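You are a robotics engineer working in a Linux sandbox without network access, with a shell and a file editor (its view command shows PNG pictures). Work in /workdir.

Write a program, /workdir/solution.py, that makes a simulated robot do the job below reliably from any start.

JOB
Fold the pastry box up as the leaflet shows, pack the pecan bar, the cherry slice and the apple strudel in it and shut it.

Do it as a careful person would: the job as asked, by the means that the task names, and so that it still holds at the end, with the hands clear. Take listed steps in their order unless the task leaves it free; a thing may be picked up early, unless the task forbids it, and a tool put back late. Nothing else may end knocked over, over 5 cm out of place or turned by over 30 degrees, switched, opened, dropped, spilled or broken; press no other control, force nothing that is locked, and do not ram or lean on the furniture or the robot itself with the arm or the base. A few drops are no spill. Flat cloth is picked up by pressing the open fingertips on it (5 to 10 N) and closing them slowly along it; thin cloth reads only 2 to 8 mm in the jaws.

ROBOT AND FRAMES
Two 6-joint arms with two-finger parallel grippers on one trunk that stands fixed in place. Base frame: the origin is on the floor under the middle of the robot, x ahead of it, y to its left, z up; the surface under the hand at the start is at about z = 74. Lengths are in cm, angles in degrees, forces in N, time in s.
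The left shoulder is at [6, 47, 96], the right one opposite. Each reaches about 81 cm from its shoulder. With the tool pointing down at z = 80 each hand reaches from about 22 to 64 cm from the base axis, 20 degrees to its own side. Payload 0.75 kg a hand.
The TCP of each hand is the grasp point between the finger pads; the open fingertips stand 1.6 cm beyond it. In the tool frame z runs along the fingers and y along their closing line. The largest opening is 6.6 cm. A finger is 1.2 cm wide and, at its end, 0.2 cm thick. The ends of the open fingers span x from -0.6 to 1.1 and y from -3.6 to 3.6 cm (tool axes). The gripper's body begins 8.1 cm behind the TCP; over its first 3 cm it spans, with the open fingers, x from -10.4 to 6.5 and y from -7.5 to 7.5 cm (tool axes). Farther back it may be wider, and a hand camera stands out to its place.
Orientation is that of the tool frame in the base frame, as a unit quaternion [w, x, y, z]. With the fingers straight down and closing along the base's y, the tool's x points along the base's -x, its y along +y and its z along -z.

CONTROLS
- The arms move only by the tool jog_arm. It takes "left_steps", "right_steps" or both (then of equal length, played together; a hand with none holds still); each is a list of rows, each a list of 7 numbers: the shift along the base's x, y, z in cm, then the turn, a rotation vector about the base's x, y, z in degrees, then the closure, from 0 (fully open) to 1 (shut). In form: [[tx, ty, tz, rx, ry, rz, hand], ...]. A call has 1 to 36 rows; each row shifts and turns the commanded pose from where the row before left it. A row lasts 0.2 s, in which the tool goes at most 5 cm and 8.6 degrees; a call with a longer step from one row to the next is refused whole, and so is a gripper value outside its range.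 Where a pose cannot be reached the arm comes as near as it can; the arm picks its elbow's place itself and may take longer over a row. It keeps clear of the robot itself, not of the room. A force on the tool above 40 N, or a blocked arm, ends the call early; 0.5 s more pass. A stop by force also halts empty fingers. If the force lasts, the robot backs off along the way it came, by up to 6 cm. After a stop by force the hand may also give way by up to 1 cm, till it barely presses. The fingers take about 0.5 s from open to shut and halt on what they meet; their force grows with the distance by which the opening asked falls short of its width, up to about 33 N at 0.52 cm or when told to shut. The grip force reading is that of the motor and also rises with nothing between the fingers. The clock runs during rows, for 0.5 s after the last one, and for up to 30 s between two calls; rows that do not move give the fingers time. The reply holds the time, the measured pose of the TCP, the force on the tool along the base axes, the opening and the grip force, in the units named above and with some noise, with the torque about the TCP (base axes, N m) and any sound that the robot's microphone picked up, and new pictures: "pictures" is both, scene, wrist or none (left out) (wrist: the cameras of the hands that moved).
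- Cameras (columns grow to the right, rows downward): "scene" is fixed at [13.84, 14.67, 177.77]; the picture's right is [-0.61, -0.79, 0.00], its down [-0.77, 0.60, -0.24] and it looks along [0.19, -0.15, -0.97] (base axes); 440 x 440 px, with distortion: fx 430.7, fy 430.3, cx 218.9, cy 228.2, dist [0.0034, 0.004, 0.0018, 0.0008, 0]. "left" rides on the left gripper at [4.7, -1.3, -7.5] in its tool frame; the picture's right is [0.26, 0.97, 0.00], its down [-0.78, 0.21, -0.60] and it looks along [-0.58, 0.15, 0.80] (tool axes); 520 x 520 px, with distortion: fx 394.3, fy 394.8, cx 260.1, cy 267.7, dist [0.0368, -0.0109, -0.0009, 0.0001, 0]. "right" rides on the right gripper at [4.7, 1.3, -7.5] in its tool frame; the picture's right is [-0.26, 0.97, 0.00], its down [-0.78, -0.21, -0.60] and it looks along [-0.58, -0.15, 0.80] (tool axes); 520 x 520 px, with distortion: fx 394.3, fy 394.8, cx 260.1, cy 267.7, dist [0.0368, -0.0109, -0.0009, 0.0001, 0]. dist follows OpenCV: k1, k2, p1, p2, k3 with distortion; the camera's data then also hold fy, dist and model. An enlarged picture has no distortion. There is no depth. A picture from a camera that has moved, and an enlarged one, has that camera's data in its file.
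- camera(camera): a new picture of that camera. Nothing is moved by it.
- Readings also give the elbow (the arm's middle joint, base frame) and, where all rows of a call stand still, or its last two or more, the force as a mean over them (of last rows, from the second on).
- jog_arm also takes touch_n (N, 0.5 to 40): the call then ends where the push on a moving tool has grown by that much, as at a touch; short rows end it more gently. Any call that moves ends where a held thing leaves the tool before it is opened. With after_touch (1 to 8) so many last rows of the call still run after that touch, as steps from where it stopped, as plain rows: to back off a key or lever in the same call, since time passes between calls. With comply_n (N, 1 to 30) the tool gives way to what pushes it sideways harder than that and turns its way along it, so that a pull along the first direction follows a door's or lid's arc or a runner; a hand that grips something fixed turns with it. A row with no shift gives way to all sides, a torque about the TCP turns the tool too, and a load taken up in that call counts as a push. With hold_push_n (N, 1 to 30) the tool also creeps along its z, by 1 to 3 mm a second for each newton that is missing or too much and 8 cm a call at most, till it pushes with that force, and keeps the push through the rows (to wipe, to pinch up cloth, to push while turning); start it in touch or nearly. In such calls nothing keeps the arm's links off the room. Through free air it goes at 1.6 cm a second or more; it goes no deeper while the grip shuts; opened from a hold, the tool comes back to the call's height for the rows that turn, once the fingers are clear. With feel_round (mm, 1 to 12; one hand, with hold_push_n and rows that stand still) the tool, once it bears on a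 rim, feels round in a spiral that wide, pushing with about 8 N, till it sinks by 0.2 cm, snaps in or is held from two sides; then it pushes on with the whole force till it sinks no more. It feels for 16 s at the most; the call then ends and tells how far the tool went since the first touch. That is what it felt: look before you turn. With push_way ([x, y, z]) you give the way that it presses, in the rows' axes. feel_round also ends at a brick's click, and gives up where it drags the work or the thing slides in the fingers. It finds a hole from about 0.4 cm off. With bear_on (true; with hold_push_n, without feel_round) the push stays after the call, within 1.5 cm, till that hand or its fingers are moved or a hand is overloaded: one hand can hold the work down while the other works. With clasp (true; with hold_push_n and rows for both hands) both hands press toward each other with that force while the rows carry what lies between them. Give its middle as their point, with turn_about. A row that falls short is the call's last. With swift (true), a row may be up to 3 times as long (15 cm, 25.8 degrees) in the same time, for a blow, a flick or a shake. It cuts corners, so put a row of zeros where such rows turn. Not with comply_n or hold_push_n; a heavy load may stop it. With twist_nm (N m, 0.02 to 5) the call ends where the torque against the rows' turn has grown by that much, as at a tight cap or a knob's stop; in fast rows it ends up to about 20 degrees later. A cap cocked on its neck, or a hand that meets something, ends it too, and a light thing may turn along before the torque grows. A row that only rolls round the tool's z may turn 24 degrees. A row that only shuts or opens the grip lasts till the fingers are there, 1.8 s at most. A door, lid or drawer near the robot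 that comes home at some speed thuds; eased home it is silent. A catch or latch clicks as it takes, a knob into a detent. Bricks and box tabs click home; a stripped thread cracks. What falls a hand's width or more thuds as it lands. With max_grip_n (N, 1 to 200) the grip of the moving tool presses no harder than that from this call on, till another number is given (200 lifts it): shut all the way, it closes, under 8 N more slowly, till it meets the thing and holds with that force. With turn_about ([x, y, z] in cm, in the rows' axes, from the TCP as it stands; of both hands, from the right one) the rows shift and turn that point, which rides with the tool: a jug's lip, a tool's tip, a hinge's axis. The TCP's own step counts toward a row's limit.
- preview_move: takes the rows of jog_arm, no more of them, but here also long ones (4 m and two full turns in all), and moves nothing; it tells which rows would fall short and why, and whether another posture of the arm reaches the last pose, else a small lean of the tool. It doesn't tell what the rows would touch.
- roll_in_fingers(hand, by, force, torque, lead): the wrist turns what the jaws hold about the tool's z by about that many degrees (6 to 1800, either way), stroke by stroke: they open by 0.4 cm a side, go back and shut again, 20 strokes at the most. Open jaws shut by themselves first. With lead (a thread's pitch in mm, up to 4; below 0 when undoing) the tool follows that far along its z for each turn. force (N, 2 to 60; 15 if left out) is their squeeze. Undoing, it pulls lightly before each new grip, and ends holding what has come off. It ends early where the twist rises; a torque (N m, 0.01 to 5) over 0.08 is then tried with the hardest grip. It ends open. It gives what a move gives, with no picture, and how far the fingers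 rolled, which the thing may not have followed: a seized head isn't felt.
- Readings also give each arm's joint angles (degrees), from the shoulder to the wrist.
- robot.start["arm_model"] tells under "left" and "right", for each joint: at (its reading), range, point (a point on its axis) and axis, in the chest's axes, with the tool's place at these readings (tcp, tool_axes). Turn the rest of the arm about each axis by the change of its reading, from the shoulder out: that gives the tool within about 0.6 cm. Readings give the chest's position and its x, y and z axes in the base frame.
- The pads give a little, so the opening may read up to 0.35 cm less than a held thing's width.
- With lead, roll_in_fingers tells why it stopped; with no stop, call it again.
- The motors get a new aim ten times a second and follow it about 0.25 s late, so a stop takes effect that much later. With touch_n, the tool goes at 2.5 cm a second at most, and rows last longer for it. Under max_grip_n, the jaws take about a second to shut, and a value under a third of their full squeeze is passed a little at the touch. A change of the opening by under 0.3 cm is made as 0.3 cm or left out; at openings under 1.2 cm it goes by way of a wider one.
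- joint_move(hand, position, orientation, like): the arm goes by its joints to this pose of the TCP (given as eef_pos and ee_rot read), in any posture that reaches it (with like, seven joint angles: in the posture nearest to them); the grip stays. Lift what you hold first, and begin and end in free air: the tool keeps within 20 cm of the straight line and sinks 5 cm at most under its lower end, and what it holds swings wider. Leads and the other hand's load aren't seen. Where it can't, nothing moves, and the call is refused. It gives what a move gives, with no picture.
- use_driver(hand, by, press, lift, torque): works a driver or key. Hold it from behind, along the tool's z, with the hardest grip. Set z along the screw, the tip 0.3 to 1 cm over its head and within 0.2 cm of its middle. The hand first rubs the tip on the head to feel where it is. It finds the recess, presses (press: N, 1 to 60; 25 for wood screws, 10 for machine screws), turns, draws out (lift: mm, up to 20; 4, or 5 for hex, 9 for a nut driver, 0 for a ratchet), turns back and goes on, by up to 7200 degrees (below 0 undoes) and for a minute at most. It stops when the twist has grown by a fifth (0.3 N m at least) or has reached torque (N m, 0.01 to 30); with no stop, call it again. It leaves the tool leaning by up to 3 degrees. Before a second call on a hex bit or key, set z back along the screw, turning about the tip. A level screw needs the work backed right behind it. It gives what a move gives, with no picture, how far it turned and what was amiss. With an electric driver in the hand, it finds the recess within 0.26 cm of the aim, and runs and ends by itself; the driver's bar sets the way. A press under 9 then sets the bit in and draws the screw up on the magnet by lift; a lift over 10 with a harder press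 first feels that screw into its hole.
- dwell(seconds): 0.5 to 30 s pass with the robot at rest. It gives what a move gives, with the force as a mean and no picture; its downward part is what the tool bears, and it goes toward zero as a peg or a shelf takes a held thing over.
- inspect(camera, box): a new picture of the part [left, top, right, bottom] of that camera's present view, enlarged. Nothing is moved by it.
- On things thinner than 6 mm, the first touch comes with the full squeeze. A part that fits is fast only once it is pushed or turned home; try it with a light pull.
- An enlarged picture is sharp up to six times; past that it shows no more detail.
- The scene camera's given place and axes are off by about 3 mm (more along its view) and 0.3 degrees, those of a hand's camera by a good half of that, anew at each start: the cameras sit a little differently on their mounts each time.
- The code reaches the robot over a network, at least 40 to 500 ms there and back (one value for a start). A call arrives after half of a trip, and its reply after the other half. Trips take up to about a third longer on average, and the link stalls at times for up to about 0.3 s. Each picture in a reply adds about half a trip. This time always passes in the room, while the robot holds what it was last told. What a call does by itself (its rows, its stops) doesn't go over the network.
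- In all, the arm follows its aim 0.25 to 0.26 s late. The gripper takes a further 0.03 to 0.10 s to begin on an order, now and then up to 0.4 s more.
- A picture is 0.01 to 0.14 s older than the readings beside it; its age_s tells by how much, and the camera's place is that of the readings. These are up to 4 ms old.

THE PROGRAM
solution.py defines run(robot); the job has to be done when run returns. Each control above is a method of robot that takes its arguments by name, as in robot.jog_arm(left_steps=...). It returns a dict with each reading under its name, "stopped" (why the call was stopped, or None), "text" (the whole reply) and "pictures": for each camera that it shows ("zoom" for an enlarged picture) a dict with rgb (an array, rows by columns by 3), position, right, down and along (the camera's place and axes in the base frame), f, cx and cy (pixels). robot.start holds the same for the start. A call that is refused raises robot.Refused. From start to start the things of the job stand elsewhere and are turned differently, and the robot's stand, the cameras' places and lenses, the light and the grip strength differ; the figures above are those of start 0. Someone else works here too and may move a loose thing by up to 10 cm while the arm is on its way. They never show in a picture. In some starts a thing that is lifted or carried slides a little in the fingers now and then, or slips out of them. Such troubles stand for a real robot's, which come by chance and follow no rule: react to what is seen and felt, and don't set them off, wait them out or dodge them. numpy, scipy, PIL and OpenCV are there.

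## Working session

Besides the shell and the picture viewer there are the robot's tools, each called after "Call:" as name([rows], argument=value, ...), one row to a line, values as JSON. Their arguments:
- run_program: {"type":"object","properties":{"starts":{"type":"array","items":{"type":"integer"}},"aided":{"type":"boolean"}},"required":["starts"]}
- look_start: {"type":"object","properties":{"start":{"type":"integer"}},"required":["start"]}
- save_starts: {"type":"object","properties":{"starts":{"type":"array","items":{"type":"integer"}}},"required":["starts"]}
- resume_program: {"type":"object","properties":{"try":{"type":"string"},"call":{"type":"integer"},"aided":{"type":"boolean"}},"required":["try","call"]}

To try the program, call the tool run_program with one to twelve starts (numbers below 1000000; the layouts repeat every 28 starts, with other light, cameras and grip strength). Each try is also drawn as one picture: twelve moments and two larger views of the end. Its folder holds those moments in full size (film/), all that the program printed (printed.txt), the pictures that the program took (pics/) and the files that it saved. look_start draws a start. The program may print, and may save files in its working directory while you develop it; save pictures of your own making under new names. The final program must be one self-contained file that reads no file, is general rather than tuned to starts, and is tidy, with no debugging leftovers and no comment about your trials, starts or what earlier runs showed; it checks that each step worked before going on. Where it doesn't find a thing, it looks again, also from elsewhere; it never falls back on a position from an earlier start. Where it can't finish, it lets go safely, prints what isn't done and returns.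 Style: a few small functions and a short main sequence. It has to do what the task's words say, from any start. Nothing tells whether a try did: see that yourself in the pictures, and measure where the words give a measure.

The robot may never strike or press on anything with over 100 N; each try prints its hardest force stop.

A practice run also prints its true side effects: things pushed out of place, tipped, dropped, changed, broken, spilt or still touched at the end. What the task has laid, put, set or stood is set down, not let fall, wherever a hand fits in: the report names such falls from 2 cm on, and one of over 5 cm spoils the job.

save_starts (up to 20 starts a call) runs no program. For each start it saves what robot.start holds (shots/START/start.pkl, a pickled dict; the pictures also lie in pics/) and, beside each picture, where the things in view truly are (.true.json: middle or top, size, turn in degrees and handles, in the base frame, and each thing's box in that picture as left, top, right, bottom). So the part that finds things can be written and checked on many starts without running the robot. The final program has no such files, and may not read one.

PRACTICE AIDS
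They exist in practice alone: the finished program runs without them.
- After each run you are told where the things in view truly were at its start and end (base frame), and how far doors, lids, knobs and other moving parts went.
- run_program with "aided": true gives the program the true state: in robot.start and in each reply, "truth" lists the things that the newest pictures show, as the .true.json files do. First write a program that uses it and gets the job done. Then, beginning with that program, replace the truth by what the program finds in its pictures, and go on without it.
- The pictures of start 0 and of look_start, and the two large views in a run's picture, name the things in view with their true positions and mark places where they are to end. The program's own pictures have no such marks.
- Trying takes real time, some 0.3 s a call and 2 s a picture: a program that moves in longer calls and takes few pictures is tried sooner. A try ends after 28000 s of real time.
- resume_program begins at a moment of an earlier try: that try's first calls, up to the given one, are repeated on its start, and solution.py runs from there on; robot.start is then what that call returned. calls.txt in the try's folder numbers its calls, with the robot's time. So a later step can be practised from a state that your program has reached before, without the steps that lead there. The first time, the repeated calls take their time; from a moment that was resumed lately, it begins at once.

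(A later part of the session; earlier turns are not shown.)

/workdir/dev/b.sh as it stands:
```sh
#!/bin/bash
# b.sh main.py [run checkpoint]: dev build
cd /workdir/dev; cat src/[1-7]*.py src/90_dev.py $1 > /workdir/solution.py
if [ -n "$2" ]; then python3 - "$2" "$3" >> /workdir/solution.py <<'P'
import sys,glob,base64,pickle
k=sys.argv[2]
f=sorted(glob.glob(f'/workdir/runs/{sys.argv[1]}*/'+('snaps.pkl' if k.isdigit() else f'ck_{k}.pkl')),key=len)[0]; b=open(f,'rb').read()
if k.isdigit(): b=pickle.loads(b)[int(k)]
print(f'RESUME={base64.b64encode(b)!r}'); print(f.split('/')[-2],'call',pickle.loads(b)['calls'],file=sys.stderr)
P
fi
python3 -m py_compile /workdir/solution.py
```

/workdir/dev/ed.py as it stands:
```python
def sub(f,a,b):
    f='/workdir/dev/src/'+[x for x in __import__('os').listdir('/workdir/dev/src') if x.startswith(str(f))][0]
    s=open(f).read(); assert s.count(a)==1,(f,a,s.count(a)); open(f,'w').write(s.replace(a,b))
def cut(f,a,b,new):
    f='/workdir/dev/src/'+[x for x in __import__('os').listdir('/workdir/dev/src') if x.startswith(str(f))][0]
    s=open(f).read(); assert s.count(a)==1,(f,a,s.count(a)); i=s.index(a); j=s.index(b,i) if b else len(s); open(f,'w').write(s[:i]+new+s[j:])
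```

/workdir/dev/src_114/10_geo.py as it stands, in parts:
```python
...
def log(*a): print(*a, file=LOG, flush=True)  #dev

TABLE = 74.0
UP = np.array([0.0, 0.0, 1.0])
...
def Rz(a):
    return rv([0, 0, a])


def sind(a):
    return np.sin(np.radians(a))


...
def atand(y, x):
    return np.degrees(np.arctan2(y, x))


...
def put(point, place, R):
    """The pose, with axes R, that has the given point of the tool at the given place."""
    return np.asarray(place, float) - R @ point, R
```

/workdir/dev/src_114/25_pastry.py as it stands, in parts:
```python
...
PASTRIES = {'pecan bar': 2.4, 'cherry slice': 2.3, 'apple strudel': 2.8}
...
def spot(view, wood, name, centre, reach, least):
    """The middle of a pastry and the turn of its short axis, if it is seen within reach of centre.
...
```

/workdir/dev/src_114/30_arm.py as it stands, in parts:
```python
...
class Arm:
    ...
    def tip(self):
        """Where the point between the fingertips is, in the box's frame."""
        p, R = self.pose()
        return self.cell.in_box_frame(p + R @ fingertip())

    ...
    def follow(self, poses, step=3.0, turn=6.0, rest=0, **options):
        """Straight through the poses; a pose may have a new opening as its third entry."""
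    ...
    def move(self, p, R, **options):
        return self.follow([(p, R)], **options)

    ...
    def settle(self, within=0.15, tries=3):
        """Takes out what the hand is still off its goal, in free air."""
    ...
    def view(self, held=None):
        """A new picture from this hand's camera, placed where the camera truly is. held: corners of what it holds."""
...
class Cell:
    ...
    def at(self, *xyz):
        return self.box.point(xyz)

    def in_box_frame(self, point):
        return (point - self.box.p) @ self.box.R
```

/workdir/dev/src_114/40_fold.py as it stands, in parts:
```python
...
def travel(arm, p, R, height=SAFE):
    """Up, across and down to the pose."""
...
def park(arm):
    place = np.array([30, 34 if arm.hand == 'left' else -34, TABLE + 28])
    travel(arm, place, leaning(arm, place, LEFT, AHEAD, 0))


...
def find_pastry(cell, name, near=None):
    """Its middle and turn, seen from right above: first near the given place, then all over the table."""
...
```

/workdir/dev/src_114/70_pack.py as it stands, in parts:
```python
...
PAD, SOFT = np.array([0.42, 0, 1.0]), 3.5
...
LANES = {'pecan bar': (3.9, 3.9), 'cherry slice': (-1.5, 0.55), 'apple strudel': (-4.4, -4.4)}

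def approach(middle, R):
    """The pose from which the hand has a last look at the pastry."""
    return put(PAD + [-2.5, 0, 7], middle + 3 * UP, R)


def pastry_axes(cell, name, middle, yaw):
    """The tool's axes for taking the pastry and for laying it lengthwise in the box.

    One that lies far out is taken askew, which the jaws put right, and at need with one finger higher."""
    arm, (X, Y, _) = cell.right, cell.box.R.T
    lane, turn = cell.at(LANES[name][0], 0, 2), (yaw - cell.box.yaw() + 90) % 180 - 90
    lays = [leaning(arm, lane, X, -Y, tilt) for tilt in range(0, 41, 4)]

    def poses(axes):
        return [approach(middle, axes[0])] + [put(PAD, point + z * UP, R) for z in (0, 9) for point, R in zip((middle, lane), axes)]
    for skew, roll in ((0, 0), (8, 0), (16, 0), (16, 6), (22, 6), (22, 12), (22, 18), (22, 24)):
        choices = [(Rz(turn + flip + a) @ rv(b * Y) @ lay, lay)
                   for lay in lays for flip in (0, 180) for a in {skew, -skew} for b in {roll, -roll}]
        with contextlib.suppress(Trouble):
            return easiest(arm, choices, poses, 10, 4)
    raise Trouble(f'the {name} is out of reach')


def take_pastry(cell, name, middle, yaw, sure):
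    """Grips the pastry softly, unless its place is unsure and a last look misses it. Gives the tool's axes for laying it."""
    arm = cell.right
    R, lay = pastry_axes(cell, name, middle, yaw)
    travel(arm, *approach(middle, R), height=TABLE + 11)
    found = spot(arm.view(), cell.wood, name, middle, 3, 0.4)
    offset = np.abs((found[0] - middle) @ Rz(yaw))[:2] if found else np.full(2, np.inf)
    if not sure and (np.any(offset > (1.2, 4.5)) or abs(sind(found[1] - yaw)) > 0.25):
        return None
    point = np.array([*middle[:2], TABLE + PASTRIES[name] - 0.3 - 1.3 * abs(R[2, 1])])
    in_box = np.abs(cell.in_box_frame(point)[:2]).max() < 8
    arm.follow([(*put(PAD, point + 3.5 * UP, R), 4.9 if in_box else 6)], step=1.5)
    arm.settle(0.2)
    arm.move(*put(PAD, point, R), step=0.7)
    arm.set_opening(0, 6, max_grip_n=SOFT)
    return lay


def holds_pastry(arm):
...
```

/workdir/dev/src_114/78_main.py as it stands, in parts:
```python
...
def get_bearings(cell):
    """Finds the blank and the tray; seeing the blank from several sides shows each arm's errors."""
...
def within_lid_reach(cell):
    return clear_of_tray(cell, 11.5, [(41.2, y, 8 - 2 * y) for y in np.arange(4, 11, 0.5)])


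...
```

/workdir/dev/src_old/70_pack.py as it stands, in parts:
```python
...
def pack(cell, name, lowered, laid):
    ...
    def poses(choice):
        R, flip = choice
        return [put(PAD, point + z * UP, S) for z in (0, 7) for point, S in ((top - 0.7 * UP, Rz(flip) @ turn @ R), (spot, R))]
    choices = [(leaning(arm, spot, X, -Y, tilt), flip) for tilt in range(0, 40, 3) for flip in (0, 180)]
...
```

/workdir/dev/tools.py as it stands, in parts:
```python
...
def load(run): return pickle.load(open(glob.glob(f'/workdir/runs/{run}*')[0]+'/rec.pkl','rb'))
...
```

```bash
cd /workdir/runs; python3 - <<'E'
import pickle,glob,numpy as np
for d in sorted(glob.glob('09[2-9]*')+glob.glob('100*')+glob.glob('102*')+glob.glob('114*')):
    try: R=pickle.load(open(d+'/replies.pkl','rb'))
    except Exception: continue
    last={}; prev=None
    for c in sorted(R):
        r=R[c]
        for t in r.get('truth') or []:
            n=t['name']
            if n in('pecan bar','cherry slice','apple strudel','pastry box','baking tray'):
                p=np.array(t['centre'])
                if n in last and prev is not None:
                    dp=p-last[n][0]
                    near=[np.linalg.norm(np.array(x[h+'_eef_pos'])-last[n][0]) for x in (prev,r) for h in('left','right')]
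                    if np.linalg.norm(dp[:2])>1.8 and abs(dp[2])<0.4 and p[2]<76 and (n!='pastry box' and r['right_opening']>4.8 and prev['right_opening']>4.8):
                        print(d,c,n,'since',last[n][1],dp.round(1),'yaw',round(t['yaw']-last[n][2]),'dist R',round(near[1],1),round(near[3],1))
                last[n]=(p,c,t['yaw'])
        prev=r
E
cat ../dev/src/25_pastry.py
```

```text
097_start29 927 pecan bar since 926 [3.7 1.3 0.1] yaw -4 dist R 50.2 50.2
097_start29 927 cherry slice since 926 [3.7 1.6 0.1] yaw -4 dist R 49.0 49.0
097_start29 927 apple strudel since 926 [3.8 1.9 0.2] yaw -5 dist R 48.2 48.2
097_start32 800 pecan bar since 799 [3.9 1.6 0. ] yaw -4 dist R 49.2 49.2
097_start32 800 cherry slice since 799 [3.9 1.9 0.1] yaw -4 dist R 47.8 47.8
097_start32 800 apple strudel since 799 [3.9 2.2 0.2] yaw -4 dist R 46.2 46.2
097_start35 1006 cherry slice since 1005 [-1.5 -2.6  0. ] yaw -2 dist R 11.3 5.5
097_start40 877 pecan bar since 876 [3.6 1.4 0.1] yaw -4 dist R 51.4 51.4
097_start40 877 cherry slice since 876 [3.7 1.8 0.1] yaw -5 dist R 51.0 51.0
097_start40 877 apple strudel since 876 [3.8 2.1 0.1] yaw -4 dist R 49.8 49.8
097_start40 896 pecan bar since 895 [-3.9  0.4  0. ] yaw 5 dist R 53.8 53.8
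097_start40 896 cherry slice since 895 [-3.9  0.   0. ] yaw 5 dist R 53.5 53.5
097_start40 896 apple strudel since 895 [-3.9 -0.4  0. ] yaw 5 dist R 52.3 52.3
097_start45 850 pecan bar since 849 [3.8 1.3 0.1] yaw -5 dist R 47.7 47.7
097_start45 850 cherry slice since 849 [3.8 1.7 0.2] yaw -4 dist R 46.5 46.5
097_start45 869 pecan bar since 868 [-4.1  0.1  0. ] yaw 4 dist R 50.1 50.1
097_start45 869 cherry slice since 868 [-4.1 -0.2  0. ] yaw 4 dist R 49.0 49.1
097_start45 869 apple strudel since 868 [-4.1 -0.4  0. ] yaw 4 dist R 47.4 47.4
097_start47 830 pecan bar since 829 [3.8 1.4 0. ] yaw -4 dist R 52.8 52.8
097_start47 830 cherry slice since 829 [3.9 1.7 0.1] yaw -5 dist R 52.4 52.4
097_start47 830 apple strudel since 829 [4.  2.1 0.1] yaw -5 dist R 51.8 51.8
097_start47 849 pecan bar since 848 [-4.  -0.3  0. ] yaw 4 dist R 55.4 55.4
097_start47 849 cherry slice since 848 [-4.  -0.6  0. ] yaw 5 dist R 54.9 54.9
097_start47 849 apple strudel since 848 [-4.1 -1.   0. ] yaw 4 dist R 54.5 54.5
097_start50 891 pecan bar since 890 [3.8 1.2 0. ] yaw -5 dist R 48.4 48.4
097_start50 891 cherry slice since 890 [3.9 1.6 0. ] yaw -5 dist R 47.4 47.4
097_start50 891 apple strudel since 890 [3.9 2.1 0.1] yaw -5 dist R 45.7 45.7
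097_start50 910 pecan bar since 909 [-4.2  0.3  0. ] yaw 6 dist R 50.7 50.7
097_start50 910 cherry slice since 909 [-4.3 -0.3  0. ] yaw 6 dist R 49.8 49.9
097_start50 910 apple strudel since 909 [-4.3 -0.9  0. ] yaw 6 dist R 48.3 48.3
097_start51 925 pecan bar since 924 [3.9 1.2 0.1] yaw 356 dist R 49.1 49.1
097_start51 925 cherry slice since 924 [3.9 1.6 0.1] yaw 356 dist R 47.5 47.5
097_start51 925 apple strudel since 924 [3.9 1.8 0.2] yaw -4 dist R 46.2 46.2
097_start53 890 pecan bar since 889 [3.9 1.6 0. ] yaw -4 dist R 47.7 47.7
097_start53 890 cherry slice since 889 [3.9 1.9 0. ] yaw -5 dist R 47.0 47.0
097_start53 890 apple strudel since 889 [3.9 2.3 0.2] yaw -4 dist R 45.3 45.3
097_start53 909 pecan bar since 908 [-3.9  0.4  0.1] yaw 6 dist R 50.4 50.4
097_start53 909 cherry slice since 908 [-4.  -0.1  0.1] yaw 6 dist R 49.7 49.7
097_start53 909 apple strudel since 908 [-3.9 -0.6  0.1] yaw 6 dist R 47.9 47.9
098_start68 940 pecan bar since 939 [-1.2  1.4  0. ] yaw 0 dist R 51.6 51.6
098_start68 940 cherry slice since 939 [-1.1  1.5  0. ] yaw 0 dist R 51.2 51.2
098_start68 940 apple strudel since 939 [-1.2  1.5  0.1] yaw 0 dist R 49.8 49.8
100_start69 887 pecan bar since 886 [-0.5  1.9  0.1] yaw -1 dist R 50.8 50.8
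100_start69 887 cherry slice since 886 [-0.5  1.9  0.1] yaw -1 dist R 50.3 50.3
100_start69 887 apple strudel since 886 [-0.4  2.1  0.1] yaw -1 dist R 49.1 49.1
102_start117 787 cherry slice since 786 [-1.3  1.4  0. ] yaw -1 dist R 47.5 47.5
102_start117 787 apple strudel since 786 [-1.3  1.4  0. ] yaw -1 dist R 46.1 46.1
114_start125 919 cherry slice since 918 [-1.1  1.5  0. ] yaw -1 dist R 50.6 50.6
114_start125 919 apple strudel since 918 [-1.1  1.6  0.1] yaw -1 dist R 50.3 50.3
114_start127 884 cherry slice since 883 [ 1.4 -2.7  0. ] yaw -2 dist R 10.9 5.0
114_start127 959 pecan bar since 958 [-1.   2.4  0. ] yaw -2 dist R 47.0 47.0
114_start127 959 cherry slice since 958 [-0.9  2.6  0. ] yaw -3 dist R 46.2 46.2
114_start127 959 apple strudel since 958 [-1.   2.7  0. ] yaw -2 dist R 44.9 44.9
114_start134 794 cherry slice since 793 [-3.2  2.6  0. ] yaw 3 dist R 11.2 5.2
# ---------------------------------------------------------------- the pastries and how they are seen
PASTRIES = {'pecan bar': 2.4, 'cherry slice': 2.3, 'apple strudel': 2.8}
GRID = 0.25


def ramp(x, low, high):
    return np.clip((x - low) / (high - low), 0, 1)


def relief(image):
    return image - cv2.GaussianBlur(image, (0, 0), 2)


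def tints(view):
    """Redness, yellowness and brightness of each pixel; where the red is washed out, the redness is guessed."""
    r, g, b = cv2.split(np.log(cv2.GaussianBlur(np.float32(view.rgb), (0, 0), 0.8) + 8))
    return np.dstack([np.where(r > np.log(255), np.maximum(r - g, 0.4 * (g - b)), r - g), g - b, g])


def stencil(yaw, margin):
    """A pastry's outline, grown by a margin, with its short axis along yaw."""
    ticks = np.arange(-28, 29) * GRID
    across, along = np.abs(np.dstack(np.meshgrid(ticks, ticks, indexing='ij')) @ Rz(yaw)[:2, :2]).transpose(2, 0, 1)
    return np.float32(ramp(np.minimum(1.95 - across, 5 - along) + margin, -GRID / 2, GRID / 2))


def spot(view, wood, name, centre, reach, least):
    """The middle of a pastry and the turn of its short axis, if it is seen within reach of centre.

    Its colours are judged against those of the table's wood."""
    ticks = np.arange(-reach - 7, reach + 7, GRID)
    points = centre + np.dstack([*np.meshgrid(ticks, ticks, indexing='ij'), np.zeros((len(ticks),) * 2)])
    u, v = np.float32(view.pixels(points)).transpose(2, 0, 1)
    red, yellow, light = cv2.split(cv2.remap(tints(view) - wood, u, v, cv2.INTER_LINEAR))
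    clear = np.float32(cv2.remap(view.clear, u, v, cv2.INTER_NEAREST))
    lattice = clear * ramp(relief(light), 0.03, 0.1) * ramp(-relief(red), 0, 0.04) \
        * ramp(relief(yellow), -0.02, 0.02) * ramp(red + yellow, -0.05, 0.05)
    glaze = ramp(red - 0.6 * yellow, 0.05, 0.12)
    dough = ramp(yellow - red, 0.08, 0.18) * ramp(yellow, 0, 0.08) * ramp(red, -0.3, -0.2)
    like = clear * {'pecan bar': glaze, 'cherry slice': np.maximum(glaze, lattice), 'apple strudel': dough}[name]
    found = []
    for yaw in range(0, 180, 2):
        body = stencil(yaw, 0)
        ring, core = stencil(yaw, 0.8) - body, stencil(yaw, -0.6)
        score = cv2.filter2D(like, -1, body / body.sum() - 0.6 * ring / ring.sum())
        score += 0.4 * cv2.filter2D(1 - clear, -1, body / body.sum())
        latticed = ramp(cv2.filter2D(lattice, -1, core / core.sum()), 0.06, 0.17)
        score -= 0.5 * (1 - latticed if name == 'cherry slice' else latticed)
        i = np.unravel_index(score.argmax(), score.shape)
        found.append((score[i], points[i], yaw))
    score, middle, yaw = max(found, key=lambda f: f[0])
    log('   spot', name, round(float(score), 2), middle[:2], yaw, HOOK.pastry(name, view, middle, yaw))  #dev
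    return (middle, yaw) if score > least else None
```

```bash
cd /workdir/dev; python3 - <<'E'
from ed import *
cut(70,"def approach(middle, R):","def pastry_axes","")
sub(70,"return [approach(middle, axes[0])] + [put(PAD","return [put(PAD")
cut(70,"def take_pastry(","    arm.move(*put(PAD, point, R), step=0.7)",'''def take_pastry(cell, name, middle, yaw, sure):
    """Grips the pastry softly, unless its place is unsure and it is not seen right under the fingers.

    Gives the tool's axes for laying it."""
    arm = cell.right
    R, lay = pastry_axes(cell, name, middle, yaw)
    point = np.array([*middle[:2], TABLE + PASTRIES[name] - 0.3 - 1.3 * abs(R[2, 1])])
    in_box = np.abs(cell.in_box_frame(point)[:2]).max() < 8
    travel(arm, *put(PAD, point + 8 * UP, R), height=TABLE + 11)
    arm.follow([(*put(PAD, point + 3.5 * UP, R), 4.9 if in_box else 6)], step=1.5)
    arm.settle(0.2)
    found = spot(arm.view(), cell.wood, name, middle + 0.6 * UP, 3, 0.4)
    offset = np.abs((found[0] - middle) @ Rz(yaw))[:2] if found else np.full(2, np.inf)
    log('   hover', name, offset, found and round((found[1] - yaw + 90) % 180 - 90), 'tilt', round(atand(np.hypot(*R[:2, 2]), -R[2, 2])))  #dev
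    if not sure and (np.any(offset > (0.9, 3)) or abs(sind(found[1] - yaw)) > 0.25):
        return None
    if getattr(cell, 'dry', 0): return lay  #dev
''')
E
cat > mp.py <<'E'
def main(cell):
    cell.verbose=0; cell.dry=1
    get_bearings(cell); park(cell.left)
    cell.box=within_lid_reach(cell)
    for name in LANES:
        near=cell.tray[0]
        for _ in range(2):
            middle,yaw=find_pastry(cell,name,near)
            lay=take_pastry(cell,name,middle,yaw,False)
            pickle.dump((name,middle,yaw,cell.wood,cell.right.view().__dict__),open(f'v_{cell.calls}.pkl','wb'))
            log('   result',lay is not None)
            if lay is not None: break
            near=cell.at(*cell.right.tip())
    park(cell.right)
E
./b.sh mp.py; grep -n "class View" -A32 src/20_vis.py; awk '/==== crease_lid/{f=1} f{print} /==== pack_pastries/{exit}' ../runs/114_start127/log.txt | grep -A12 -B3 '^884' | cut -c1-150; grep -h "force" ../runs/114_start12[457]/log.txt ../runs/114_start131/log.txt | cut -c1-260
```

```text
168:class View:
169-    """An undistorted picture with its camera, and maps of how edge-like each pixel is.
170-
171-    What lies behind the hidden things, each given by its corners, is left out."""
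172-    TURNS = 12
173-
174-    def __init__(self, picture, eye, axes, hidden):
175-        self.eye, self.axes = eye, axes
176-        self.f = np.array([picture['f'], picture.get('fy', picture['f'])])
177-        self.c = np.array([picture['cx'], picture['cy']])
178-        K = np.array([[self.f[0], 0, self.c[0]], [0, self.f[1], self.c[1]], [0, 0, 1]])
179-        dist = np.array(picture.get('dist', np.zeros(5)), float)
180-        self.rgb = cv2.undistort(np.ascontiguousarray(picture['rgb'], np.uint8), K, dist)
181-        self.size = np.array(self.rgb.shape[1::-1])
182-        self.clear = np.zeros(self.rgb.shape[:2], np.uint8)
183-        self.clear[8:-8, 6:-6] = 1
184-        for corners in hidden:
185-            mask = cv2.fillConvexPoly(np.zeros_like(self.clear), cv2.convexHull(np.int32(self.pixels(corners))), 1)
186-            self.clear[cv2.dilate(mask, np.ones((23, 23))) > 0] = 0
187-        self.tensor = self.edge_tensor()
188-        self.maps = {}
189-
190-    def pixels(self, points):
191-        q = (np.asarray(points, float) - self.eye) @ self.axes
192-        return q[..., :2] / np.maximum(q[..., 2:], 0.3) * self.f + self.c
193-
194-    def edge_tensor(self):
195-        log = np.log(cv2.GaussianBlur(np.float32(self.rgb), (0, 0), 0.9) + 12)
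196-        r, g, b = cv2.split(log)
197-        xx = yy = xy = 0
198-        for channel in ((r + g + b) / 3, 3.5 * (r - g), 1.5 * (g - b)):
199-            dx, dy = (cv2.Sobel(channel, cv2.CV_32F, i, 1 - i, scale=1 / 8) for i in (1, 0))
200-            xx, yy, xy = xx + dx * dx, yy + dy * dy, xy + dx * dy
   spot cherry slice 0.87 [ 45.   -26.75] 116 err [0.6 0.6] 1 z75.5 tilt0
882r 0.9,-29.3,10.7 e0.3,-0.1,0.1 F8,4,-3 w6.58/0   
   spot cherry slice 0.84 [ 45. -27.] 114 err [0.6 0.3] -1 z75.5 tilt0
884r 4.0,-27.6,5.0 e0.2,-0.0,0.1 F-6,-3,2 w5.98/0   
885r 3.7,-27.6,5.0 e0.0,-0.1,0.1 F7,4,-4 w5.98/0   
886r 4.2,-27.5,2.4 e0.4,0.0,1.0 F-4,-1,19 w5.98/0   
887r 4.8,-28.2,2.4 e1.1,-0.7,1.0 F2,-3,17 w1.94/4   
888r 4.4,-27.5,2.4 e0.7,0.1,1.0 F-3,-3,14 w4.14/0   
889r 4.4,-27.5,2.4 e0.7,0.1,1.0 F-2,-3,16 w4.14/0   
890r 4.0,-27.5,9.7 e0.2,0.1,0.3 F1,0,-5 w4.13/0   
891r 3.9,-27.5,12.4 e0.2,0.1,0.1 F1,1,-5 w4.13/0   
892r 0.6,-29.3,19.1 e0.1,0.0,-0.0 F-7,-4,-1 w4.13/0   
893r 0.6,-29.3,19.1 e0.1,0.0,-0.0 F-0,-1,1 w6.59/0   
   spot cherry slice 0.86 [ 46.07 -28.63] 114 err [0.5 0.5] 1 z75.4 tilt0
895r -3.8,-5.4,18.7 e0.1,-0.1,0.1 F-8,-12,-3 w6.59/0   
896   look66 q=0.62 253 [253, 252, 253, 252] step [ 0.1  0.   0.2 -0.1 -0.   0. ] err [0.5 0.5 0.3] top=90±1(86) inner=90±1(93)
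52l -9.9,0.1,1.3 e-1.2,0.0,-0.3 F4,-3,3 w4.12/0  left=14.1 stopped in row 3 (left hand): the force on the tool passed its limit at 40 N (the readings stopped in row 3 (left hand): the force on the tool passed its limit at 40 N (the readings are from after the 
251l -0.3,-14.3,1.8 e-0.2,0.5,-0.6 F-1,1,4 w4.84/0  inner=19.5 stopped in row 1 (left hand): the force on the tool passed its limit at 49 N (the readings stopped in row 1 (left hand): the force on the tool passed its limit at 49 N (the readings are from after 
571l -8.7,23.0,0.3 e-0.4,-0.0,-0.2 F5,-1,-2 w6.08/0   stopped in row 4 (left hand): the force on the tool passed its limit at 40 N (the readings stopped in row 4 (left hand): the force on the tool passed its limit at 40 N (the readings are from after the stop)
61l -10.1,0.0,0.6 e-0.0,0.0,0.3 F-0,3,3 w6.60/0   stopped in row 2 (left hand): the force on the tool passed its limit at 44 N (the readings stopped in row 2 (left hand): the force on the tool passed its limit at 44 N (the readings are from after the stop); th
319l -0.2,-14.2,2.2 e-0.2,0.6,-0.2 F1,-0,3 w4.90/0  inner=19.6 stopped in row 2 (left hand): the force on the tool passed its limit at 48 N (the readings stopped in row 2 (left hand): the force on the tool passed its limit at 48 N (the readings are from after 
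58l -9.3,-0.3,0.7 e0.1,-0.3,0.2 F-1,-4,6 w5.70/0  left=15.4 @41.6,19.2,15 stopped in row 4 (left hand): the force on the tool passed its limit at 40 N (the readings stopped in row 4 (left hand): the force on the tool passed its limit at 40 N (the readings are 
624l -8.7,23.0,0.7 e-0.4,0.0,0.2 F4,-3,-2 w5.89/0   @40.4,1.5,0 stopped in row 5 (left hand): the force on the tool passed its limit at 40 N (the readings stopped in row 5 (left hand): the force on the tool passed its limit at 40 N (the readings are from after
718l -8.0,23.0,0.5 e0.1,0.0,0.2 F-0,-2,3 w6.53/0   stopped in row 7 (left hand): the force on the tool passed its limit at 40 N (the readings stopped in row 7 (left hand): the force on the tool passed its limit at 40 N (the readings are from after the stop); t
233l -0.5,-14.6,2.2 e-0.5,0.2,-0.2 F-1,1,6 w5.41/0  inner=15.5 stopped in row 2 (left hand): the force on the tool passed its limit at 47 N (the readings stopped in row 2 (left hand): the force on the tool passed its limit at 47 N (the readings are from after 
```

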